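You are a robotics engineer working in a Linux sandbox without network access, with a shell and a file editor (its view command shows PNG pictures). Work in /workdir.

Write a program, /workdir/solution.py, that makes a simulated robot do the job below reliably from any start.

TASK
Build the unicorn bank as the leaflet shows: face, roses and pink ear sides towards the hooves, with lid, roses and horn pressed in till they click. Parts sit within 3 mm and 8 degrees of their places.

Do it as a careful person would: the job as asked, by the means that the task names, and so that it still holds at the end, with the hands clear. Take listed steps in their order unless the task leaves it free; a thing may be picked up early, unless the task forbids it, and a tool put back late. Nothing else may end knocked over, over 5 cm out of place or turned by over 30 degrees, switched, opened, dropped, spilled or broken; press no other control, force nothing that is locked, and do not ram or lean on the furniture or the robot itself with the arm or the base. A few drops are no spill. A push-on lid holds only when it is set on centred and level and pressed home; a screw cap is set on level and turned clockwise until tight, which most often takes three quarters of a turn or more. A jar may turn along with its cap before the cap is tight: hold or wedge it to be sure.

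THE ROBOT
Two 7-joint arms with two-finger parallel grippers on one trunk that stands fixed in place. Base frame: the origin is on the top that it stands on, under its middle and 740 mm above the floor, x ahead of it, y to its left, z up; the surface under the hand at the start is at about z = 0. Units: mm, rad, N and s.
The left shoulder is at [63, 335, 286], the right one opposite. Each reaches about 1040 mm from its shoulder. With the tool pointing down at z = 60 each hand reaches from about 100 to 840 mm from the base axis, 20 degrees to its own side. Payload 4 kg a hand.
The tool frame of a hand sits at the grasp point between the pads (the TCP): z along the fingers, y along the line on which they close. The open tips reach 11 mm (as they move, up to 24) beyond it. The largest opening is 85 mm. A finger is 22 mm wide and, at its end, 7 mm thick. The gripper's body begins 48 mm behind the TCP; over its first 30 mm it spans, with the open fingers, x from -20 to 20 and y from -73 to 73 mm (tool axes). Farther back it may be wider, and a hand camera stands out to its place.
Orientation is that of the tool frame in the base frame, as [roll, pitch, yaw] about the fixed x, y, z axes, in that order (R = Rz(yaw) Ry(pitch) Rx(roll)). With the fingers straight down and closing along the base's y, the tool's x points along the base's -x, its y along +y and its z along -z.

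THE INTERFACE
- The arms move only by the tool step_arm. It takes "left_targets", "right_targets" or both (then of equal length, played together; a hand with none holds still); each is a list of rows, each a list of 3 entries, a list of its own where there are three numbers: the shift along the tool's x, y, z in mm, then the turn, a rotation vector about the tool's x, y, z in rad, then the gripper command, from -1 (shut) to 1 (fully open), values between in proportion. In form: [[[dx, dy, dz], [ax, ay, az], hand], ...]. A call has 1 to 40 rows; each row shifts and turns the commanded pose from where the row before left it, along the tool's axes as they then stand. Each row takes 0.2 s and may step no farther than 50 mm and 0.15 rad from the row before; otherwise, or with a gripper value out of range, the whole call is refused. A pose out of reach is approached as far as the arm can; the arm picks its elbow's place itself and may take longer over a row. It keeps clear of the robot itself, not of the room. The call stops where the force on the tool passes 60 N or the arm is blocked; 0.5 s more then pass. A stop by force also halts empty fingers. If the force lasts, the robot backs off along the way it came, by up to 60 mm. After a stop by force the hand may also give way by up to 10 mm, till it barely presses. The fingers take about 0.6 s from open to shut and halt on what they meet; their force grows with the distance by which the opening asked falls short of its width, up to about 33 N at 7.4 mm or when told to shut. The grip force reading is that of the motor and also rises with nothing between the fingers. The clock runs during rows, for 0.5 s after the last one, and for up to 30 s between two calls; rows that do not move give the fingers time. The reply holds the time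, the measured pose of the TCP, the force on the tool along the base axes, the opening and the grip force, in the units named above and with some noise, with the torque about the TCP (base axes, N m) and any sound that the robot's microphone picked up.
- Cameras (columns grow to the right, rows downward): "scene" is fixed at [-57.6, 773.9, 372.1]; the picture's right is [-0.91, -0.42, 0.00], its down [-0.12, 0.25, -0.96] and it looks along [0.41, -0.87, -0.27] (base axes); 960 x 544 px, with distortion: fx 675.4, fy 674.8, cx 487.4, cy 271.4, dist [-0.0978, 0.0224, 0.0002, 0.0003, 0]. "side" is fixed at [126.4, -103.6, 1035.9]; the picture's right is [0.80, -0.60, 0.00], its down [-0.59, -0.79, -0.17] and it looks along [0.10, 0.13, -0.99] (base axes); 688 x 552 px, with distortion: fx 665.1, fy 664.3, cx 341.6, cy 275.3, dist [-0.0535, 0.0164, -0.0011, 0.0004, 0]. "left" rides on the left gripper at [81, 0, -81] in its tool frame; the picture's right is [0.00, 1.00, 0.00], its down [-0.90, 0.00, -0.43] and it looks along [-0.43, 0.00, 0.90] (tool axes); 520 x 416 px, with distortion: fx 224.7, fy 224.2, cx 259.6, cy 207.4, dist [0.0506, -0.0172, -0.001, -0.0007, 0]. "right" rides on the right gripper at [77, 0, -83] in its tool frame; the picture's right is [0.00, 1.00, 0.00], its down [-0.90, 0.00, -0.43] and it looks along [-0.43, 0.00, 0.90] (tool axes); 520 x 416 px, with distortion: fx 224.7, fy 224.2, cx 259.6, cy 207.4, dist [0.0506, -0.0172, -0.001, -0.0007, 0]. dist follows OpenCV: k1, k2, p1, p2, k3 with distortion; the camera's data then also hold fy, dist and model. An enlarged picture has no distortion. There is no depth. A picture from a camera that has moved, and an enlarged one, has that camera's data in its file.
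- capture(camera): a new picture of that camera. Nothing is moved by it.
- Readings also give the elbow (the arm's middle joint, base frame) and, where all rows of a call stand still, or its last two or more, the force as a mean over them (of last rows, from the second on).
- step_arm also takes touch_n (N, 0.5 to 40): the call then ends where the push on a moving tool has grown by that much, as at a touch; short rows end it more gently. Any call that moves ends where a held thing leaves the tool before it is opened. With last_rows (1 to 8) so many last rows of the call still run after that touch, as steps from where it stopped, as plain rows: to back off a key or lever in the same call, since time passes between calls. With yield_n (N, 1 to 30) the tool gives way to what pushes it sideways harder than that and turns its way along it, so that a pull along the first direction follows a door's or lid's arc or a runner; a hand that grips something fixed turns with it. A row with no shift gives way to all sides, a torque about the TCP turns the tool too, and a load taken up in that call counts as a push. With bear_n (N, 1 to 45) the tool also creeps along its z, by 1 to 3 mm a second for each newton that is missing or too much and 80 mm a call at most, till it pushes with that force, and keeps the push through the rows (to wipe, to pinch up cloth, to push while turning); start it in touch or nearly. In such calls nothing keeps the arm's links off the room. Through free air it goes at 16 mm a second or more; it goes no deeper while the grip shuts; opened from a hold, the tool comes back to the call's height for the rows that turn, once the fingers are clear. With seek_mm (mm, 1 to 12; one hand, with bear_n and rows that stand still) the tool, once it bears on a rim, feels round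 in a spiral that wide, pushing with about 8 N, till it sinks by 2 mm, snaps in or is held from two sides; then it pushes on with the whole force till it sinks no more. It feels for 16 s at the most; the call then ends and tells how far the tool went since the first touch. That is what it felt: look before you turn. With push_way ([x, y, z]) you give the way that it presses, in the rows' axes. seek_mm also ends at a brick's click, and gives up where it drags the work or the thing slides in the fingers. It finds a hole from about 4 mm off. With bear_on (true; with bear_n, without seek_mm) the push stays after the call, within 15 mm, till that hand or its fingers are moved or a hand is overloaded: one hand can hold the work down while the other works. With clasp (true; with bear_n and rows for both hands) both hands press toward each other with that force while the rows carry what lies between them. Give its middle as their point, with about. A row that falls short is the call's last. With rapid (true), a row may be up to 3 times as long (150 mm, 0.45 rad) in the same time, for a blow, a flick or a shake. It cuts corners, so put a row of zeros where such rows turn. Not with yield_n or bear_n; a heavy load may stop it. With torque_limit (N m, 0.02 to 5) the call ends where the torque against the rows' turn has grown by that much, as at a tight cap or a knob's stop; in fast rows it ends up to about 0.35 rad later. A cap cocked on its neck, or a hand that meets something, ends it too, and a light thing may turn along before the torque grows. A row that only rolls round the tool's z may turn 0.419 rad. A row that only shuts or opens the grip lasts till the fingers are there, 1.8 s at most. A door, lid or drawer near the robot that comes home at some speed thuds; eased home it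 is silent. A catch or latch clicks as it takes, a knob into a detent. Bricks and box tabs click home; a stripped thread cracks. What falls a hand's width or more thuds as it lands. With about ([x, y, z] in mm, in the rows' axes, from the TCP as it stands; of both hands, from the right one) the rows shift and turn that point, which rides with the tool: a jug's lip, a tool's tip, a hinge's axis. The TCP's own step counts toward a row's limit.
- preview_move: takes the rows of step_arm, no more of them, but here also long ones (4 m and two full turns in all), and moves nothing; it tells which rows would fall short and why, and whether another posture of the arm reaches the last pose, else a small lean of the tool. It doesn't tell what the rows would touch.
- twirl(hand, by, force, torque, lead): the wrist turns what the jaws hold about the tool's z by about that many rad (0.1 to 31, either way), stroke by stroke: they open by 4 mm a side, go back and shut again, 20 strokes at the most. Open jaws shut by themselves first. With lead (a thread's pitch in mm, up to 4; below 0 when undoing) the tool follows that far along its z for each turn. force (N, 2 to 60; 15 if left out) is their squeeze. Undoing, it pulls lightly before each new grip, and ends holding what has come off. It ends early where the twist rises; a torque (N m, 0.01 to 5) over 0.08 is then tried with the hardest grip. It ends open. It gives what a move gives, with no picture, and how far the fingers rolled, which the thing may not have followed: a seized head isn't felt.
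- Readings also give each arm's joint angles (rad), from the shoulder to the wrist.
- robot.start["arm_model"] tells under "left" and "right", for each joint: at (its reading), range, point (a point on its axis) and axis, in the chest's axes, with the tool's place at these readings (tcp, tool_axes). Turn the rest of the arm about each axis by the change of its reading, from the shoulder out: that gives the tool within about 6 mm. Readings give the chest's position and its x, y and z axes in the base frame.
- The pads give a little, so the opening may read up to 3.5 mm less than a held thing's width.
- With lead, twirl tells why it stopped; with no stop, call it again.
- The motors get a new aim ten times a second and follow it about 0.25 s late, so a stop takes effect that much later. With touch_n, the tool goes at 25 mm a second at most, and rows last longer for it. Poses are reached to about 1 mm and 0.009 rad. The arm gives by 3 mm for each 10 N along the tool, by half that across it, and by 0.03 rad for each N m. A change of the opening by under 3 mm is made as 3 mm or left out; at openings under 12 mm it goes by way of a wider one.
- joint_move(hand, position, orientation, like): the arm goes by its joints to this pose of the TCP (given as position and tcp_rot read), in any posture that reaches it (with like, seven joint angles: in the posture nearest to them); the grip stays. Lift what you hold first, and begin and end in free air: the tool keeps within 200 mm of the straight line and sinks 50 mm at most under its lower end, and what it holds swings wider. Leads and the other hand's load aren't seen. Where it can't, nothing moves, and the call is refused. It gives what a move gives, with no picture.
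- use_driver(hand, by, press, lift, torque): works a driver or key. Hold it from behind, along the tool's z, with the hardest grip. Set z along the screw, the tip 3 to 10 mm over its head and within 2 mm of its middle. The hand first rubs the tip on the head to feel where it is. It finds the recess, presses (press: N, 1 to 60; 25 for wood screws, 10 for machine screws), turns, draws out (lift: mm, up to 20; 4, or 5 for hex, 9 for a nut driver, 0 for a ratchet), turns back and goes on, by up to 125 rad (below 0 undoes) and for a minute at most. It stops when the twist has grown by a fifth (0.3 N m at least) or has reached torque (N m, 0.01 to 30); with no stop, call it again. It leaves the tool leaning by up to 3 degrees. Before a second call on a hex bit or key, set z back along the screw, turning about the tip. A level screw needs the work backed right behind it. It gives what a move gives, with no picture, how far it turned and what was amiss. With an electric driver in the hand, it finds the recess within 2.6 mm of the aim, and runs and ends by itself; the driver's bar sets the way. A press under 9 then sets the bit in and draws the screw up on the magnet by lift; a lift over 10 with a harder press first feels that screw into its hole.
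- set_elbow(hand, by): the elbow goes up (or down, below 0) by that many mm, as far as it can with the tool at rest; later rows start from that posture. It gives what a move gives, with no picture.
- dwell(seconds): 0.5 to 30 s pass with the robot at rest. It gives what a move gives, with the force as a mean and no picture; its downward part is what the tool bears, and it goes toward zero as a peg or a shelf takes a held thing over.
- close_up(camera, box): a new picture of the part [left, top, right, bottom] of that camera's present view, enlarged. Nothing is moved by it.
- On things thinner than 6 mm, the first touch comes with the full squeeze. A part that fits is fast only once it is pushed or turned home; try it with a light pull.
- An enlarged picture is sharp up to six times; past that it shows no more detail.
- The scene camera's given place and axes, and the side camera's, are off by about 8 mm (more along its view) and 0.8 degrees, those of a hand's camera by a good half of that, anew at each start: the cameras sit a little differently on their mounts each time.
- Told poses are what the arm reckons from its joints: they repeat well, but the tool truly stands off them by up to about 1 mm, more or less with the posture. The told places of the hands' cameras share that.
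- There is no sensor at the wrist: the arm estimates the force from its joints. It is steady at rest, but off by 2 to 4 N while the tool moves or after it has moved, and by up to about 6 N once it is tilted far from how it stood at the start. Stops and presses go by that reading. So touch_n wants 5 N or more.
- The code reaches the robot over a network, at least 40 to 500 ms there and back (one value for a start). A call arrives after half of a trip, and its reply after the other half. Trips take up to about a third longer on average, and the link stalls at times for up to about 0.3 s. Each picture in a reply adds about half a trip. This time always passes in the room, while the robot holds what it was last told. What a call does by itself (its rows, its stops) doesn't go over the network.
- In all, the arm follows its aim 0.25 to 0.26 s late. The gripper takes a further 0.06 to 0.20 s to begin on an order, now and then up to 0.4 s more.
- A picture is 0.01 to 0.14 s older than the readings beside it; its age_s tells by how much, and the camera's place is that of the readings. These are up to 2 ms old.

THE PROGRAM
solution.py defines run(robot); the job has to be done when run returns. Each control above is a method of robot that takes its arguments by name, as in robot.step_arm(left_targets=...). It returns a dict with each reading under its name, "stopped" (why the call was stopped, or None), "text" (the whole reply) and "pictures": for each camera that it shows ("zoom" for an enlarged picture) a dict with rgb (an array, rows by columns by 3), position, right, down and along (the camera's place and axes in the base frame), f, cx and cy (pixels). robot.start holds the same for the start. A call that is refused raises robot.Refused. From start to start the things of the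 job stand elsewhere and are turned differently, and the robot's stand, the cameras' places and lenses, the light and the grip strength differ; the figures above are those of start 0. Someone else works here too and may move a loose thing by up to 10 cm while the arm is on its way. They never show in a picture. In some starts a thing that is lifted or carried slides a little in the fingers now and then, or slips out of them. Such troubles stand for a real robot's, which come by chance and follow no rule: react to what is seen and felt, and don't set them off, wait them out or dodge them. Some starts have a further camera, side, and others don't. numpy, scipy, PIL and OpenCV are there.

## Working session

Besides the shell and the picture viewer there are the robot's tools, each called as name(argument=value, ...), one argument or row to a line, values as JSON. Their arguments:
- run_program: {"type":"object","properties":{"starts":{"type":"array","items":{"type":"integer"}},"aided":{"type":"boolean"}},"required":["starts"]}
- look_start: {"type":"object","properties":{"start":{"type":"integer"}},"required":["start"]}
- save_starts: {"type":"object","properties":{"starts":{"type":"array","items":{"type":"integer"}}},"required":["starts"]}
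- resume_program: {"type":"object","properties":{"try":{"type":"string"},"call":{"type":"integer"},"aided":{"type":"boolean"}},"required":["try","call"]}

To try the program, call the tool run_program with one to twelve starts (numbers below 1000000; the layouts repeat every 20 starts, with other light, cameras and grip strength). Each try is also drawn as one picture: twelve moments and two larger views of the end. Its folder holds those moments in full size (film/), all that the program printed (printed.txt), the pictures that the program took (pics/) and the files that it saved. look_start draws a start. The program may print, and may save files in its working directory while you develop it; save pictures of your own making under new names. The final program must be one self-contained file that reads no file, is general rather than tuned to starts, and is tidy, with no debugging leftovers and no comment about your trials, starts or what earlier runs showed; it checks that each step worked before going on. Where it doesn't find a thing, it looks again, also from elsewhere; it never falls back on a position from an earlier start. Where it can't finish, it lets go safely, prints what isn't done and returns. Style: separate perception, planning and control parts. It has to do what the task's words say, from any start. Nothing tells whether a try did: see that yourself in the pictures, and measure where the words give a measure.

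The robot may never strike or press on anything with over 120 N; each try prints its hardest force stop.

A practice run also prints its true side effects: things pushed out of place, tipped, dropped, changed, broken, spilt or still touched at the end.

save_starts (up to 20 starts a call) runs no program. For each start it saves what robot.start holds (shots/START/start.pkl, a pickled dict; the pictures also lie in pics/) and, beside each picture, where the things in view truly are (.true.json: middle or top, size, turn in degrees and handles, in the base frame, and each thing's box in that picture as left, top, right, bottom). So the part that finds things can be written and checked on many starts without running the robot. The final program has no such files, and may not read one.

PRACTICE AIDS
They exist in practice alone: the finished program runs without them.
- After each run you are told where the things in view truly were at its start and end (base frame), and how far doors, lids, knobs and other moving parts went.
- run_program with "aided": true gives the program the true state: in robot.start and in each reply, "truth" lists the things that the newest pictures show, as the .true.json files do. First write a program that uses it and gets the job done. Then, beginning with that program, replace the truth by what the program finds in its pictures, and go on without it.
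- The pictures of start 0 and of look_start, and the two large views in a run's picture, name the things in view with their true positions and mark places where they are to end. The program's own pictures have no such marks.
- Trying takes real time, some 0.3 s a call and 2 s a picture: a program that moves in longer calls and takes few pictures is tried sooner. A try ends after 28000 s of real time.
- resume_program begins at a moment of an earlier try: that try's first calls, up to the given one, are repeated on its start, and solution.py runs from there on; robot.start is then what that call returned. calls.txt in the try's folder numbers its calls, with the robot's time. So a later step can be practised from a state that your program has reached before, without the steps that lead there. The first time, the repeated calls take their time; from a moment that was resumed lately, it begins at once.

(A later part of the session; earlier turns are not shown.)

```bash
cd /workdir && cat src/h_job.py
```

```text
# ======================================================================================
# The job: keeping track of the things
# ======================================================================================

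SMALL_PARTS = ["pink", "blue", "yellow", *EAR_SLOTS, "horn"]
PARTS = ["sleeve", "lid", *SMALL_PARTS]

# Where the hands survey the table from: (side, x, y, yaw in degrees).  Three stations
# cover it; the others look behind things.
STATIONS = [("right", 310, -250, 0), ("left", 310, 80, 0), ("left", 310, 300, 0),
            ("right", 360, -60, 60), ("right", 380, -380, -40), ("left", 360, 200, -70),
            ("left", 240, -20, 180), ("right", 240, -250, 180), ("left", 330, 480, 30)]
STATION_HEIGHT, PARKING = 380, {"left": (250, 560, 400), "right": (300, -440, 400)}


class Scout:
    """Takes the hand cameras to the things, and keeps the room up to date."""

    def __init__(self, rig, room):
        self.rig, self.room = rig, room
        self.parked = set()
        self.fallen = set()             # the ears that may have left their stands
        self.misled = []                # (name, place) where a thing was sought in vain

    def park(self, hand):
        for _ in range(12):
            if hand in self.parked:
                return
            try:
                hand.travel(self.room, upright_tools(PARKING[hand.side], range(0, 360, 30)))
                self.parked.add(hand)
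            except OutOfReach:
                hand.retrace(self.room)
        raise OutOfReach(f"the {hand.side} hand can't get out of the way")

    def engage(self, hand):
        """Make room for this hand."""
        self.park(hand.other)
        self.parked.discard(hand)

    def loose(self):
        held = [hand.held for hand in self.rig.hands]
        return [name for name in PARTS if name not in self.room.built + held]

    def past_things(self, view, name):
        """The view with all but the boards and the named part taken to block it."""
        unseen = [name, "board", "rack", *(hand.held for hand in self.rig.hands)]
        margin = 3 if view.camera.calibrated else 8
        return view.past(map(boxes_of, self.room.things(unseen)), margin)

    def letdowns(self, name, place):
        """How often a thing was sought in vain at about that place."""
        return sum(norm((place - spot)[:2]) < 20 for other, spot in self.misled if other == name)

    # ---- the whole table ----

    def survey(self, wanted):
        """Look over the table until the cup, the boards and the wanted parts are found."""
        views, missing = [], {"cup", *wanted}
        for name in self.fallen & set(wanted):
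            self.room.poses.pop(name, None)
        for count, (side, x, y, yaw) in enumerate(STATIONS, 1):
            hand = self.rig.hands[side == "right"]
            turned = np.arange(-30, 31, 10)
            try:
                self.engage(hand)
                hand.travel(self.room, upright_tools((x, y, STATION_HEIGHT), yaw + turned),
                            np.abs(turned) / 30)
            except OutOfReach:
                continue
            width, height = hand.camera.size
            views += [hand.picture([int(left * width), 0, int((left + 0.6) * width),
                                    int(0.6 * height)]) for left in (0, 0.4)]
            for name in self.fallen & set(wanted) - set(self.room.poses):
                self.seek_ear(hand, name, views[-2:], 0.75 if count <= 3 else 0.55)
            if count >= 3:
                missing = {"cup", *wanted} - self.read(views)
                missing |= {"rack", "leaflet"} - set(self.room.poses)
                if count == 3 and "cup" not in missing and "lid" in self.room.built:
                    missing -= {name for name in missing if is_turned(name) and self.on_lid(name)}
                if not missing:
                    return
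        self.fallen -= missing
        raise Trouble(f"not found on the table: {', '.join(sorted(missing))}")

    def on_lid(self, name):
        """Whether a rose or the horn has fallen on the lid."""
        hand = self.rig.hands[int(self.room.poses["lid"][1, 3] < -30)]
        self.room.poses[name] = raised(self.room.poses["lid"], 10 - EXTENTS[kind_of(name)][0])
        with contextlib.suppress(Trouble):
            self.engage(hand)
            self.glance(hand, name, 40)
            if distance(self.room.poses[name], self.room.poses["lid"]) < LID_RADIUS + 15:
                return True
        del self.room.poses[name]
        return False

    def seek_ear(self, hand, name, views, least):
        """Enlarge the white patches in some views of this hand until one is a fallen ear."""
        tried = []
        for blob in [blob for view in views for blob in ear_blobs(self.past_things(view, name))]:
            if len(tried) < 8 and all(norm(blob.place - place) > 15 for place in tried):
                tried.append(blob.place)
                fit = find_fallen_ear(self.past_things(hand.look_at(blob.place, 45), name))
                if fit.support > least + 0.1 * self.letdowns(name, middle_of(name, fit.pose)):
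                    self.accept(name, fit, least)
                    return

    def read(self, views):
        """Take into the room what some views of the table show, and return the names."""
        room, loose = self.room, self.loose()
        found = {**find_boards(views), "leaflet": find_leaflet(views)}
        found = {name: pose for name, pose in found.items() if pose is not None}
        model = sleeved_outline if "sleeve" in room.built else foot_outline
        cup = best_fit(find_cup(view, model) for view in views)
        if cup.support > 0.4:
            room.move_bank("cup", raised(cup.pose, -cup.pose[2, 3]))
            found["cup"] = room.poses["cup"]
        fits = {}
        if "sleeve" in loose:
            fits["sleeve"] = best_fit(find_sleeve(view, found.get("cup")) for view in views)
        if "lid" in loose:
            fits["lid"] = best_fit(find_lid(view, frame(place=20 * Z)) for view in views)
        found.update({name: fit.pose for name, fit in fits.items() if fit.support > 0.4})
        if "rack" in found:
            room.poses["rack"] = found["rack"]
            found.update({name: room.stand(name) for name in EAR_STANDS
                          if name in loose and name not in self.fallen})
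        found.update({name: room.poses[name] for name in self.fallen & set(room.poses)})
        for name in set(loose) - set(found):
            room.poses.pop(name, None)
        room.poses.update(found)
        for name in ("horn", *ROSE_HOLES):
            pose = self.spot(views, name) if name in loose else None
            if pose is not None:
                room.poses[name] = found[name] = pose
        return set(found)

    def spot(self, views, name):
        """A rough pose for a rose or the horn where most views have a patch of it, or None."""
        sights = [(view, blob) for view in views
                  for blob in peg_blobs(self.past_things(view, name), name, 0)]
        if not sights:
            return None
        places = np.array([blob.place for _, blob in sights])
        votes = (norm(places[:, None] - places) < 25).sum(1)
        doubts = [norm(view.eye - blob.place) / 1000 + 10 * self.letdowns(name, blob.place)
                  for view, blob in sights]
        view, blob = sights[np.argmax(votes - doubts)]
        axis = long_axis(view, blob)[1] if name == "horn" else Z
        return axis_frame(blob.place - EXTENTS[kind_of(name)][0] * axis, axis)

    # ---- one thing at a time ----

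    def look(self, hand, name, span, rate, margin=0):
        """A picture of a thing from the side that rate(tools, directions) finds cheapest."""
        point = middle_of(name, self.room.poses[name])
        others = self.room.built if name in self.room.built else [name]
        tools, lines, costs = viewpoints(hand.camera, point, span, self.room.solids(others))
        hand.travel(self.room, tools, costs + rate(tools, lines))
        return hand.look_at(point, EXTENTS[kind_of(name)][1] + margin)

    def accept(self, name, fit, least):
        if fit.support < least:
            self.misled.append((name, middle_of(name, self.room.poses[name])))
            raise Lost(f"the {title(name)} is not where it was seen")
        if name in self.room.built:
            self.room.move_bank(name, fit.pose)
        else:
            self.room.poses[name] = fit.pose

    def calibrate(self, hand):
        """Find how a hand's camera sits on its mount, by looking at the lid from all round."""
        if hand.camera.calibrated:
            return
        sightings = []

        def rate(tools, lines):
            used = [view.tool for view, _ in sightings]
            return (8 * np.maximum(0, angle_between(lines, Z) - 35 * DEG)
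                    + 3 * crowding(tools[:, :3, 2], [tool[:3, 2] for tool in used], 45 * DEG)
                    + 2 * crowding(tools[:, :3, 1], [tool[:3, 1] for tool in used], 60 * DEG))

        for span in (210, 165, 210, 165, 190):
            view = self.look(hand, "lid", span, rate, 8)
            fit = find_lid(view, self.room.poses["lid"])
            self.accept("lid", fit, 0.5)
            sightings.append((view, fit.pose))
        lid = calibrate(hand.camera, sightings, LID_SEAT if "lid" in self.room.built else None)
        if lid is None:
            raise Trouble("the pictures of the lid do not agree")
        self.accept("lid", Fit(lid, 1), 0)

    def locate(self, hand, name):
        """Measure a loose part's pose from close by."""
        if name not in self.room.poses:
            raise Lost(f"the {title(name)} has not been seen")
        if name == "sleeve":
            self.locate_sleeve(hand)
        elif name == "lid":
            view = self.look(hand, name, 180, lambda _, lines: 3 * angle_between(lines, Z), 10)
            self.accept(name, find_lid(view, self.room.poses[name]), 0.5)
        elif name in EAR_SLOTS:
            self.locate_ear(hand, name)
        else:
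            self.look_again(hand, name, self.glance(hand, name))

    def locate_sleeve(self, hand):
        """Go round the sleeve until it is clear where its face is."""
        views, lead = [], None

        def rate(_, lines):
            pose, level = self.room.poses["sleeve"], lines * [1, 1, 0]
            earlier = [(view.eye - pose[:3, 3]) * [1, 1, 0] for view in views]
            side = 3 * angle_between(level, -pose[:3, 1]) + 3 * crowding(level, earlier, 30 * DEG) \
                if lead is not None else 3 * crowding(level, earlier, 110 * DEG)
            return side + 6 * np.abs(angle_between(lines, Z) - 42 * DEG)

        for _ in range(6):
            views.append(self.look(hand, "sleeve", 240, rate, 15))
            guess = self.room.poses["sleeve"]
            fit = best_fit(
                fit_outline(rim_outline, shifted(guess, shift), views[-1:], (5, 3, 2, 1, 0.6))
                for shift in [np.zeros(3), *circle(5, count=5)])
            self.accept("sleeve", fit, 0.45)
            fit = fit_outline(sleeve_outline, fit.pose, views)
            if len(views) > 1 and distance(fit.pose, guess) > 3:
                raise Trouble("the sleeve has moved")
            self.room.poses["sleeve"], lead = find_face(views, fit.pose)
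            if lead and lead > CLEAR_LEAD:
                return
        raise Trouble("the sleeve's face does not show")

    def locate_ear(self, hand, name):
        """Look at an ear from its pink side if it should stand in a slot, else from above first."""
        room = self.room

        def from_front(_, lines):
            return 5 * angle_between(lines, ear_front(room.poses[name]))

        if name in self.fallen and distance(room.poses[name], room.stand(name)) < 8:
            self.fallen.remove(name)    # it may have slipped back in
            room.poses[name] = room.stand(name)
        if name not in self.fallen:
            view = self.look(hand, name, 190, from_front, 14)
            fit = find_standing_ear(view, room.poses[name])
            if fit.support > 0.5:
                self.accept(name, fit, 0.5)
                return self.look_again(hand, name, view)
            self.fallen.add(name)
        first = self.look(hand, name, 190, lambda _, lines: 8 * angle_between(lines, Z), 14)
        self.accept(name, find_fallen_ear(self.past_things(first, name)), 0.5)
        for floor in (0, BOARD_TOP) if abs(room.poses[name][2, 1]) > 0.9 else ():
            flat = fit_outline(model_of(name, True), laid_flat(first, room.poses[name], floor),
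                               [first], freedom=STANDING)
            if flat.support > 0.55 and lies_free(flat.pose, floor, room.solids([name])):
                return self.accept(name, flat, 0)
        before = first.eye - room.poses[name][:3, 3]
        second = self.look(hand, name, 180, lambda tools, lines: 0.4 * from_front(tools, lines)
                           + 6 * crowding(lines, [before], 50 * DEG), 18)
        self.accept(name, refit_fallen_ear([first, second], room.poses[name]), 0.42)

    def glance(self, hand, name, margin=20):
        """Find a rose or the horn in one picture from close by, and return that view."""
        floor = LID_SEAT * (self.room.poses[name][2, 3] > LID_SEAT - 20)
        view = self.look(hand, name, 190, lambda _, lines: 3 * angle_between(lines, Z), margin)
        patches = peg_blobs(self.past_things(view, name), name, floor)
        if floor:                       # it may lie across other parts
            patches += horn_on_lid(view, self.room.poses["lid"]) if name == "horn" else \
                peg_blobs(view, name, floor)
        self.accept(name, best_fit(fit_peg_part(view, name, blob) for blob in patches), 0.35)
        return view

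    def look_again(self, hand, name, first):
        """Refine a small part's pose with a second picture, from another side."""
        pose = self.room.poses[name]
        before = first.eye - pose[:3, 3]

        def rate(_, lines):
            oblique = np.abs(lines @ pose[:3, 2]) if is_turned(name) else -lines @ ear_front(pose)
            return 2 * oblique + 6 * crowding(lines, [before], 50 * DEG)

        views = [first, self.look(hand, name, 170, rate, 4)]
        guesses = [shifted(pose, unit(before) * depth) for depth in (0, -2, 2, -4, 4, -7, 7)]
        self.accept(name, best_fit(fit_outline(model_of(name, False), guess, views)
                                   for guess in guesses), 0.4)

    def confirm(self, hand, name):
        """From just above a part, see that it is still there."""
        pose = self.room.poses[name]
        view = hand.look_at(middle_of(name, pose), EXTENTS[kind_of(name)][1])
        fit = fit_outline(model_of(name, name in self.fallen), pose, [view], (2, 1.2, 0.8, 0.6),
                          SLIDING)
        if fit.support < 0.3 or distance(fit.pose, pose) > 3:
            raise Trouble(f"the {title(name)} has moved")
        if name not in EAR_SLOTS:       # an ear may show only its edge from here
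< truncated lines 297-347 >
... if asked, and return the view."""
        name = "lid" if "lid" in self.room.built else "cup"
        front = self.room.poses["cup"][:3, :3] @ unit([0.5 * side, -0.65, 1])
        return self.look(hand, name, 200 if name == "lid" else 260,
                         lambda _, lines: 6 * angle_between(lines, front), 8)


def title(name):
    return f"{name} rose" if name in ROSE_HOLES else name


# ======================================================================================
# The job: building
# ======================================================================================

ATTEMPTS, START_LINE = 14, 345.0
CLICKING = ["lid", *ROSE_HOLES, "horn"]
GAP, PECKS = 2.5, 9                     # a seat is tried from so high, and so many times at most
PRESSES = (18, 8)                       # the steps (N) by which a push grows until a part clicks


class Builder:
    """Fetches each part, sets it in, checks it and presses it home."""

    def __init__(self, robot):
        self.rig, self.room = Rig(robot), Room()
        self.scout = Scout(self.rig, self.room)
        self.clicked = set()
        self.done = set()
        self.passed_on = set()          # (name, planner) for what one hand left to the other
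        self.rests = {name: [] for name in PARTS}       # where each was to be laid down

    def build(self):
        for hand in self.rig.hands:     # out from under whatever stands ahead
            hand.shift(min(0, START_LINE - hand.pose[0, 3]) * X)
        self.scout.survey(["sleeve", "lid"])
        for name in ("sleeve", "lid"):
            if not self.persist(name):
                return
        for hand in self.rig.hands:
            with contextlib.suppress(Trouble):
                self.prepare(hand)
        self.scout.survey([])
        for _ in range(2):
            for name in SMALL_PARTS:
                if name not in self.done and not self.persist(name):
                    self.empty_hands()
            with contextlib.suppress(Trouble):
                self.check(self.nearer_hand("cup"), self.room.filled())
            if self.done == set(PARTS):
                break

    def prepare(self, hand):
        self.scout.engage(hand)
        self.scout.calibrate(hand)

    def nearer_hand(self, name):
        pose = self.room.poses.get(name, np.eye(4))
        return self.rig.hands[int(pose[1, 3] < -30)]

    def holder(self):
        return next((hand for hand in self.rig.hands if hand.held), None)

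    def persist(self, name):
        """Work on one part until it is done, recovering from what goes wrong."""
        trouble, switched = None, False
        for _ in range(ATTEMPTS):
            try:
                self.recover(name, trouble)
                nearer = self.nearer_hand(name)
                self.advance(self.holder() or (nearer.other if switched else nearer), name)
                self.done.add(name)
                return True
            except FAULTS as error:
                print(f"{title(name)}: {error}")
                trouble = error
                switched ^= isinstance(trouble, OutOfReach) and not self.holder()
                self.withdraw()
        return False

    def recover(self, name, trouble):
        """Look afresh for what is lost, or lay down what can't be set in as it is held."""
        if isinstance(trouble, Lost):
            self.scout.survey([name] if name in self.scout.loose() else [])
            if self.holder():
                self.scout.engage(self.holder())
        elif isinstance(trouble, (BadGrip, OutOfReach)) and self.holder():
            self.lay_down(self.holder())

    def advance(self, hand, name):
        """Do what is still to be done for one part."""
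        self.prepare(hand)
        if name not in self.room.built:
            if hand.held is None:
                self.fetch(hand, name)
            self.set_in(hand, name)
        self.check(hand, [name])
        if name in CLICKING and name not in self.clicked:
            self.press(hand, name)

    def withdraw(self):
        """Take the hands up from the work, and note what they have lost."""
        for hand in self.rig.hands:
            if hand.held and not hand.grips():
                self.room.poses.pop(hand.held, None)
                self.scout.fallen |= {hand.held} & set(EAR_SLOTS)
                hand.held = None
            with contextlib.suppress(Trouble):
                hand.leave()

    def empty_hands(self):
        for _ in range(ATTEMPTS):
            if self.holder():
                with contextlib.suppress(*FAULTS):
                    self.scout.engage(self.holder())
                    self.lay_down(self.holder())
                self.withdraw()
        if self.holder():
            raise Trouble(f"the {title(self.holder().held)} can't be laid down")

    # ---- taking ----

    def fetch(self, hand, name):
        """Take a part so that it can be set in; it may have to be moved or laid afresh first."""
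        room = self.room
        for _ in range(4):
            if name in room.poses and name in SMALL_PARTS:
                for other in set(self.scout.loose()) & set(room.poses) - {name}:
                    if distance(room.poses[other], room.poses[name]) < 85 and is_turned(other):
                        with contextlib.suppress(Trouble):
                            self.scout.glance(hand, other)
            self.scout.locate(hand, name)
            if grasps := self.choose(hand, name, building_grasps):
                return self.pick(hand, name, grasps)
            if grasps := self.choose(hand, name, shifting_grasps):
                self.pick(hand, name, grasps)
                self.lay_down(hand)
            elif name in SMALL_PARTS:
                self.slide(hand, name)
            else:
                break
        raise OutOfReach(f"the {hand.side} hand has no grasp for it")

    def choose(self, hand, name, planner):
        """A planner's grasps for this hand, if any; if only the other has some, it takes over."""
        room = self.room
        grasps = planner(hand.arm, room, hand.obstacles(room, [name]), name)
        if not grasps and (name, planner) not in self.passed_on and planner(
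                hand.other.arm, room, room.solids([name]) + column_of(hand.arm, 15), name):
            self.passed_on.add((name, planner))
            raise OutOfReach(f"it is left to the {hand.other.side} hand")
        return grasps

    def slide(self, hand, name):
        """Get a small part out of a corner: an ear is dragged, a rose or the horn is pushed."""
        room = self.room
        way, tools, costs = sliding_tools(hand.arm, hand.obstacles(room, [name]), name,
                                          room.poses[name])
        hand.set_opening(0)
        tool = hand.travel(room, tools, costs, HOVER, among=[name])
        if is_turned(name):
            hand.line_up(tool, 20, 1.0)
            hand.shift(-20 * Z, 2, touch_n=6)
            hand.shift(way, 2, touch_n=8)
        else:
            self.scout.confirm(hand, name)
            hand.line_up(tool, 14, 1.0)
            hand.shift(-22 * Z, 1.3, touch_n=5)
            hand.shift(way, 2.5, bear_n=6, push_way=(-hand.aim[2, :3]).tolist())
            hand.aim = hand.pose
        room.poses[name] = shifted(room.poses[name], way)
        hand.leave()

    def pick(self, hand, name, grasps):
        room, span = self.room, grasps.span
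        hand.set_opening(span.wide)
        tool = hand.travel(room, room.poses[name] @ grasps.poses, grasps.costs, HOVER, among=[name])
        grasp = inverse(room.poses[name]) @ tool
        self.scout.confirm(hand, name)
        tool = room.poses[name] @ grasp
        hand.line_up(tool, 10, 0.7)
        by_edges = name in EAR_SLOTS and span != SPANS["ear"]       # then down to what it lies on
        if (not hand.shift(-(14 if by_edges else 10) * Z, 1.3 if by_edges else 2, touch_n=6)
                and hand.pose[2, 3] > tool[2, 3] + 1.5):
            raise Trouble("the fingers met something beside it")
        if is_turned(name) or by_edges:
            hand.squeeze(span.tight)
        else:
            hand.set_opening(span.tight)
        hand.rest(2)
        widest = np.ptp(apply(inverse(grasp), surface_points(SHAPES[kind_of(name)]))[:, 1]) + 2.5
        if not hand.grips() or hand.opening > min(widest, span.wide - 2):
            width = hand.opening
            hand.set_opening(span.wide)
            raise Trouble(f"the fingers shut to {width:.1f} mm")
        hand.held, hand.grip, hand.span = name, inverse(hand.pose) @ room.poses[name], span
        self.clicked.discard(name)
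        hand.leave()
        if not hand.grips():
            raise Lost("it has left the fingers")

    # ---- putting ----

    def let_go(self, hand, opening):
        self.room.poses[hand.held] = hand.pose @ hand.grip
        hand.set_opening(opening)
        hand.held = None
        hand.rest(2)
        hand.leave()

    def lay_down(self, hand):
        """Lay the held part on bare table, the way it is best taken."""
        name, wide = hand.held, hand.span.wide
        tools, costs = resting_tools([hand.arm, hand.other.arm], self.room, name, hand.grip, wide,
                                     self.rests[name])
        self.rests[name].append((tools[costs.argmin()] @ hand.grip)[:3, 3])
        self.passed_on = {entry for entry in self.passed_on if name not in entry}
        tool = hand.travel(self.room, tools, costs, HOVER, wide)
        self.rests[name][-1] = (tool @ hand.grip)[:3, 3]
        if hand.move(raised(tool, 20), 10, touch_n=8):
            hand.move(tool, 1.5, touch_n=5)
        if not hand.grips():
            raise Lost("it has left the fingers")
        self.scout.fallen |= {name} & set(EAR_SLOTS)
        self.let_go(hand, wide)

    def set_in(self, hand, name):
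        """Lower the held part into the bank, and let it go once it is in."""
        room = self.room
        self.scout.measure_grip(hand)
        for _ in range(3):
            planned, (poses, costs) = hand.grip, seatings(room, name, 10)
            tool = hand.travel(room, poses @ inverse(planned), costs, lift_at_bank(name),
                               hand.span.loose)
            proud = (tool @ planned)[2, 3] - room.seat(name)[2, 3]
            self.scout.peek(hand)
            self.scout.measure_grip(hand)
            slide = difference(planned, hand.grip)
            if norm(slide[:3]) < 1.5 and norm(slide[3:]) < 4 * DEG:
                break
        seat = raised(room.seat(name), proud)
        if is_turned(name):
            seat = spun_like(seat, hand.pose @ hand.grip)
        tool, depth = seat @ inverse(hand.grip), ENTRIES[kind_of(name)][0] - proud
        if name in EAR_SLOTS:
            tool = self.sound(hand, tool, depth)
        clicks = self.rig.clicks
        self.insert(hand, tool, depth)
        self.let_go(hand, hand.span.loose)
        room.poses[name] = room.seat(name)
        room.built.append(name)
        self.scout.fallen.discard(name)
        if self.rig.clicks > clicks:
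            self.clicked.add(name)

    def sound(self, hand, tool, depth):
        """Correct a tool pose for how far the held ear sticks out, by touching the bare lid."""
        hand.line_up(shifted(tool, 5 * self.room.poses["lid"][:3, 1]), depth + 14, 1.0)
        if hand.shift(-20 * Z, 1.2, touch_n=5):
            raise BadGrip("it does not reach the lid")
        rise = hand.pose[2, 3] - tool[2, 3] - depth
        hand.shift(5 * Z, 3)
        return raised(tool, rise)

    def insert(self, hand, tool, depth):
        """Feel for the way down to a tool pose at which the held part is that deep in."""
        name, misses = hand.held, []
        shift = next_peck(tool, name, misses)
        hand.line_up(shifted(tool, shift), depth + GAP)
        above = shifted(hand.aim, -shift)
        while not self.peck(hand, tool, depth):
            misses.append(difference(tool, hand.pose)[:3])
            if len(misses) == PECKS:
                raise BadGrip("it does not go in")
            above[2, 3] = max(above[2, 3], hand.pose[2, 3] + GAP - 0.5)
            hand.shift((above[2, 3] - hand.aim[2, 3]) * Z, 3)
            hand.move(shifted(above, next_peck(tool, name, misses)), 3)

    def peck(self, hand, tool, depth):
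        """Lower the held part from just above its seat; tells whether it went in."""
        height, opening = hand.pose[2, 3] - tool[2, 3], hand.opening
        goal = raised(hand.aim, -height)
        entered = hand.shift((max(0, depth - 4.5) - height) * Z, 0.8, touch_n=5)
        if entered or hand.opening > opening + 0.3:     # a soft part spreads as its fit takes
            hand.move(goal, 3, touch_n=8)
        if not hand.grips():
            raise Lost("it has left the fingers")
        return depth - (hand.pose[2, 3] - tool[2, 3]) > max(2.5, depth / 4)

    def check(self, hand, names):
        """See that some parts sit where they belong; those that don't count as loose again."""
        room, doubtful = self.room, list(names)
        self.scout.engage(hand)
        hand.set_opening(MAX_OPENING)
        for side in (0, -1, 1):
            view = self.scout.view_bank(hand, side)
            if "lid" not in names:
                self.scout.track_bank(view)
            for name in list(doubtful):
                pose = seen_in_seat(view, name, room.seat(name))
                if pose is not None:
                    room.poses[name] = levelled(pose)
                    doubtful.remove(name)
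            if not doubtful:
                return
        room.built = [name for name in room.built if name not in doubtful]
        self.done -= set(doubtful)
        raise Trouble(f"not in its place: {', '.join(map(title, doubtful))}")

    def press(self, hand, name):
        """Press on a part with shut fingertips until it clicks."""
        hand.set_opening(0)
        tool = hand.travel(self.room, pressing_tools(self.room, name), 0, 40)
        clicks = self.rig.clicks
        hand.line_up(tool, 8, 1.0)
        goal = raised(hand.aim, -28)
        for force in PRESSES:
            if self.rig.clicks == clicks:
                hand.move(goal, 1.3, touch_n=force)
        hand.leave()
        if self.rig.clicks == clicks:
            raise Trouble("it did not click")
        self.clicked.add(name)

    def finish(self):
        """Lay down what is still held, take the hands clear and tell what is left to do."""
        self.withdraw()
        with contextlib.suppress(Trouble):
            self.empty_hands()
        for hand in self.rig.hands:
            with contextlib.suppress(Trouble):
                self.scout.park(hand)
        left = [title(name) for name in PARTS if name not in self.done]
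        print(f"Not done: {', '.join(left)}." if left else "The unicorn bank is built.")


def run(robot):
    builder = Builder(robot)
    try:
        builder.build()
    except FAULTS as error:
        print(error)
    finally:
        builder.finish()
```

```bash
cd /workdir && sed -n 295,350p src/h_job.py; cat dev/t91.py; echo ------; cat dev/x13.py; echo -----; cat dev/h1.py
```

```text
            raise Trouble(f"the {title(name)} has moved")
        if name not in EAR_SLOTS:       # an ear may show only its edge from here
            self.room.poses[name] = fit.pose

    def measure_grip(self, hand):
        """See how the held part sits in the fingers."""
        name = hand.held
        if not hand.grips():
            raise Lost(f"the {title(name)} has left the fingers")
        if hand.span == SPANS["ear"]:   # the pads hide it, and they hold it straight
            return
        kind = kind_of(name)
        view = hand.look_at(middle_of(name, hand.pose @ hand.grip), EXTENTS[kind][1] + 4, name)
        fit = fit_held(view, name, view.tool @ hand.grip, hand.opening)
        if fit.support < 0.47:
            raise BadGrip(f"the {title(name)} does not show in the fingers")
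        hand.grip = inverse(view.tool) @ fit.pose

    # ---- the bank ----

    def track_bank(self, view, peeking=False):
        """Fit the bank as it stands so far; a peek tells neither its height nor the cup's turn."""
        room = self.room
        if "lid" in room.built:
            name, model, freedom = "lid", lid_model(room.filled()), LEVEL
        else:
            name, freedom = "cup", UNTURNED if peeking else STANDING
            model = sleeved_outline if "sleeve" in room.built else cup_outline
        guess = room.poses[name]
        fit = fit_outline(model, guess, [view], (3, 2, 1, 0.6, 0.6), freedom)
        if fit.support < 0.7:
            fit = best_fit([fit] + [
                fit_outline(model, shifted(guess, shift), [view], (4, 3, 2, 1, 0.6, 0.6), freedom)
                for shift in circle(5, count=6)])
        pose = raised(fit.pose, guess[2, 3] - fit.pose[2, 3]) if peeking else fit.pose
        self.accept(name, Fit(pose, fit.support), 0.45)

    def peek(self, hand):
        """Track the bank from a hand that hovers above it, looking past what it holds."""
        room, hover = self.room, hand.aim
        name = "lid" if "lid" in room.built else "cup"
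        marks = np.vstack([circle(49, count=16), circle(25, count=8)] if name == "lid" else
                          [circle(47, CUP_HEIGHT * Z, 16), *[HOOVES * 1.1 + 9 * Z] * 4])
        tools, costs = peeks(hand.camera, hover, apply(room.poses[name], marks), hand.blockers())
        costs += hand.router(room).aside_costs(hand.posture, tools)
        if np.isfinite(costs.min()) and not hand.move(tools[costs.argmin()]):
            raise Trouble(f"the {hand.side} hand was stopped above the bank")
        view = hand.look_at(middle_of(name, room.poses[name]), EXTENTS[name][1])
        hand.move(hover)
        self.track_bank(view, peeking=True)

    def view_bank(self, hand, side=0):
        """Track the bank from above the hooves, to one side if asked, and return the view."""
        name = "lid" if "lid" in self.room.built else "cup"
        front = self.room.poses["cup"][:3, :3] @ unit([0.5 * side, -0.65, 1])
        return self.look(hand, name, 200 if name == "lid" else 260,
from t86 import *
def pp(T): return f'{T[:3,3].round(1)} axis {T[:3,2].round(2)}'
room,arms=scene(125,(271,-57),-84,(256,-254),-95,(238,182),-93,(418,-34));arm=arms[1];arms=arms[::-1]
solids=room.solids(['horn'])+column_of(arms[1],15)
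def rest(g,wide=30):
    tools,costs=resting_tools(arms,room,'horn',inverse(g),wide);c=costs+site_costs(arm,tools,wide,solids,HOVER);i=c.argmin();return np.isfinite(c).sum(),round(c[i],1),pp(tools[i]@inverse(g)),round(np.degrees(angle_between(tools[i][:3,2],-Z)))
_rt=resting_tools;resting_tools=lambda *a:_rt(*a,[])
room.poses['horn']=axis_frame(np.array([260,-60,101.]),np.array([.74,-.33,.59]))
G=shifting_grasps(arm,room,solids,'horn');g=G.poses[G.costs.argmin()];print(len(G.costs),(g[:3,3]+g[:3,2]*23).round(),np.degrees(angle_between(g[:3,2],-Z)),rest(g))
for sl in(30,36,41,50): print(sl,rest(pinch(22*Z-2.5*X,turn(Y*-sl*DEG)@-Z,Y,0,19.0)))
room.poses['horn']=level_frame((430,-400,0),0)@RESTS['horn'][0]
t=time.time();G=building_grasps(arm,room,solids,'horn');print(time.time()-t,[((g[:3,3]+g[:3,2]*23).round(),round(np.degrees(angle_between(g[:3,2],-Z))),round(c,1)) for g,c in sorted(zip(G.poses,G.costs),key=lambda x:x[1])[:6]])
------
DROP=['left ear','right ear']
RNG=[None];LEAN=[-20,-10,0,10,20]
_fol=Hand.follow
def follow(self,route,goal):
    if self.held in DROP:
        DROP.remove(self.held)
        RNG[0]=RNG[0] or np.random.default_rng(int(abs(self.pose[0,3])*1000))
        a=self.posture;far=distance(self.arm.place(route[0])[0],self.pose);f=min(1,RNG[0].uniform(10,130)/max(far,1))
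        self.swing_to(a+(route[0]-a)*f)
        if LEAN: self.move(self.aim@frame(turn(X*RNG[0].choice(LEAN)*DEG)))
        say('DROP',self.held,(self.pose@self.grip)[:3,3].round())
        o=self.asked;self.set_opening(self.opening+14);self.rest(3);self.set_opening(o)
        raise Trouble('dropped')
    return _fol(self,route,goal)
Hand.follow=follow
-----
import pickle,time,traceback,functools
np.set_printoptions(precision=2,suppress=True,linewidth=170)
def pp(T): return f'{T[:3,3].round(1)} yaw {np.degrees(yaw_of(T)):.1f} tilt {np.degrees(angle_between(T[:3,2],Z)):.1f}'
TRUTH=[];HELD=[];LOG=[];N=[0];B=[None];T0=time.time();OUT=open('trace.txt','w')
def say(*a): print(f'{N[0]:4d}',*a,file=OUT,flush=True)
_print=print
def print(*a,**k):
    if 'file' in k or str(a[0]).startswith(('Not done','The uni')) or '.py' in str(a[0]): _print(*a,**k)
    if 'file' not in k: say('!!',*a)
_call=Rig.call
def call(self,control,**k):
    try: r=_call(self,control,**k)
    except Refusal as e: say('   refused',str(e)[:70]);raise
    N[0]+=1
    if r.get('truth') and r.get('pictures'): TRUTH.append((N[0],r['truth']['things'] if isinstance(r['truth'],dict) else r['truth']))
    extra=[l[:250] for l in r['text'].split('\n') if not l.startswith(('time','left_','right_','chest','stops so','left joints','right joints','truth','head pan'))]
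    if control!='close_up' and extra: say('   #',control,[e.replace('the force on the tool changed by as much as was asked','TOUCH')[:(40 if 'as much as' in e else 250)] for e in extra])
    return r
Rig.call=call
_pic=Hand.picture
def pic(self,box,of=None):
    v=_pic(self,box,of);LOG.append((N[0],self.side,self.camera.mount,v.blockers,self.pose,self.opening,self.camera.calibrated));return v
Hand.picture=pic
ROUTE=[None];ROUTED=[]
_rt=routes_to
def routes_to(*a):
    ROUTE[0]=(a[0].arm.__dict__,[tuple(s) for s in a[0].solids],a[0].spheres,a[1:6],[tuple(s) for s in a[6]])
    return _rt(*a)
def state():
    b=B[0];return dict(n=N[0],strength=b.rig.strength,poses={k:v.copy() for k,v in b.room.poses.items()},built=list(b.room.built),clicked=set(b.clicked),done=set(b.done),fallen=set(b.scout.fallen),parked=[h.side for h in b.scout.parked],hands=[(h.camera.mount,h.camera.calibrated,h.aim,h.asked,h.held,h.grip,h.hover,h.posture,None if h.span is None else tuple(h.span)) for h in b.rig.hands])
STATES=[]
def wrapm(cls,name,after=None,before=None):
    f=getattr(cls,name)
    @functools.wraps(f)
    def g(self,*a,**k):
        if before: before(self,*a,**k)
        try: r=f(self,*a,**k)
        except OutOfReach:
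            if name=='travel' and len(ROUTED)<4: ROUTED.append(1);pickle.dump(ROUTE[0],open(f'route{N[0]}.pkl','wb'))
            raise
        if after: after(r,self,*a,**k)
        return r
    setattr(cls,name,g)
def mark(label): return lambda self,*a,**k:(STATES.append((label,state())),say(label,*[getattr(x,'side',x) for x in a if isinstance(x,(str,Hand,list))],f'[{time.time()-T0:.0f}s]'))
for m in('advance','slide','pick','lay_down','set_in','check','press'): wrapm(Builder,m,before=mark(m))
wrapm(Hand,'travel')
wrapm(Scout,'survey',before=mark('survey'))
wrapm(Scout,'read',after=lambda r,s,v:say('read',len(v),'; '.join(f'{k} {s.room.poses[k][:3,3].round().astype(int)}'+(f' {np.degrees(yaw_of(s.room.poses[k])):.0f}' if k in('cup','rack','lid') else '') for k in sorted(r))))
wrapm(Scout,'accept',before=lambda s,n,f,l:say(' fit',n,pp(f.pose),f.pose[:3,2] if is_turned(n) else '',round(f.support,2),terr(n,f.pose) if TRUTH else ''))
_cf=Scout.confirm
def cf(s,h,n):
    p=s.room.poses[n];g=inverse(p)@raised(h.aim,-HOVER);say(' grasp',g[:3,3]+g[:3,2]*23,'point',g[:3,2],'cam',g[:3,0],'tilt',round(np.degrees(angle_between(h.aim[:3,2],-Z))))
    _cf(s,h,n);say(' confirm',difference(p,s.room.poses[n])[:3])
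Scout.confirm=cf
_sq=squeezed;SH=[1]
def squeezed(p,w,s): SH[0]=s;return _sq(p,w,s)
_fh=fit_held
def fit_held(view,name,guess,op):
    HELD.append((N[0],name,guess));tool=view.tool;f=_fh(view,name,guess,op);d=difference(inverse(tool)@guess,inverse(tool)@f.pose);say(' held',name,d[:3],np.degrees(d[3:]).round(1),f'op {op} sh {SH[0]:.2f}',round(f.support,2));return f
_ss=seen_in_seat
def seen_in_seat(view,name,seat):
    p=_ss(view,name,seat);say(' seated',name,None if p is None else colour_share(view,name,seat) if is_turned(name) else (difference(seat,p)[:3],np.degrees(difference(seat,p)[3:])));return p
def ax(t): c=unit(t[:3,1]*[1,1,0]);return np.array([np.cross(c,Z),c,Z])
wrapm(Builder,'peck',after=lambda r,s,h,t,d:say(' peck',r,'depth',round(d,1),'off',(ax(t)@difference(t,h.pose)[:3]).round(1),'open',h.opening))
def tn(name): return {'rose':'peg rose','ear':'foam ear','lid':'maned','sleeve':'face sleeve','horn':'horn','cup':'bank cup'}[kind_of(name)]
def terr(name,pose):
    if not TRUTH: return None
    c=apply(pose,{'rose':(0,0,2.5),'horn':(0,0,24.25),'ear':(0,0,13.75),'lid':(0,0,5.6),'sleeve':(0,0,-42.5),'cup':(0,-8,45)}[kind_of(name)])
    d=[np.array(t['centre'])-c for _,T in TRUTH[-2:] for t in T if tn(name) in t['name'] and 'rack' not in t['name'] and 'block' not in t['name']]
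    return min(d,key=norm).round(1) if d else None
def ins(s,h,t,d):
    a,b=terr(h.held,h.pose@h.grip),terr('lid',s.room.poses['lid']) if 'lid' in s.room.built else terr('cup',s.room.poses['cup'])
    say(' insert slant',round(np.degrees(angle_between(t[:3,2],-Z))),*([] if a is None or b is None else ['true-est part',(ax(t)@a).round(1),'bank',(ax(t)@b).round(1)]))
wrapm(Builder,'insert',before=ins)
wrapm(Builder,'sound',after=lambda r,s,h,t,d:say(' sounded',round(r[2,3]-t[2,3],1)))
wrapm(Hand,'leave',before=lambda h:h.hover is not None and h.hover-h.aim[2,3]>3 and say(' leave',h.side,'open',h.opening,h.reading('finger_force'),'tips',round(h.pose[2,3]+h.pose[2,2]*fingertip(h.opening),1),h.force))
for fn in('building_grasps','shifting_grasps'):
    def mk(f,fn):
        def g(*a):
            t=time.time();r=f(*a);say(' ',fn,None if r is None else (len(r[1]),round(float(min(r[1])),1),r.span.wide),f'{time.time()-t:.1f}s');return r
        return g
    globals()[fn]=mk(globals()[fn],fn)
_init=Builder.__init__
RESUME=None
def init(self,robot):
    if RESUME:
        run_dir,n=RESUME;s=int(run_dir.split('start')[1]);now=dict(robot.start)
        class R: start=pickle.load(open(f'/workdir/runs/{run_dir}/start.pkl','rb'))
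        _init(self,R);self.rig.robot=robot;self.rig.readings.update(now);pickle.dump(R.start,open('start.pkl','wb'))
        st=[x for _,x in pickle.load(open(f'/workdir/runs/{run_dir}/states.pkl','rb')) if x['n']==n][0];N[0]=n
        self.room.poses,self.room.built,self.clicked,self.done,self.scout.fallen=st['poses'],st['built'],st['clicked'],st['done'],st['fallen']
        self.rig.strength=st.get('strength',17.7);self.scout.parked={h for h in self.rig.hands if h.side in st['parked']}
        for h,x in zip(self.rig.hands,st['hands']): h.camera.mount,h.camera.calibrated,h.aim,h.asked,h.held,h.grip,h.hover=x[:7];h.span=Span(*x[8]) if len(x)>8 and x[8] else SPANS[kind_of(h.held)] if h.held else None
    else:
        _init(self,robot);pickle.dump({k:v for k,v in robot.start.items()},open('start.pkl','wb'))
    B[0]=self
Builder.__init__=init
_run=run
def run(robot):
    try: _run(robot)
    except Exception: print(traceback.format_exc()[-500:])
    finally:
        STATES.append(('end',state()));pickle.dump(LOG,open('log.pkl','wb'));pickle.dump((TRUTH,HELD),open('truth.pkl','wb'));pickle.dump(STATES,open('states.pkl','wb'));say('end',f'[{time.time()-T0:.0f}s]')
```

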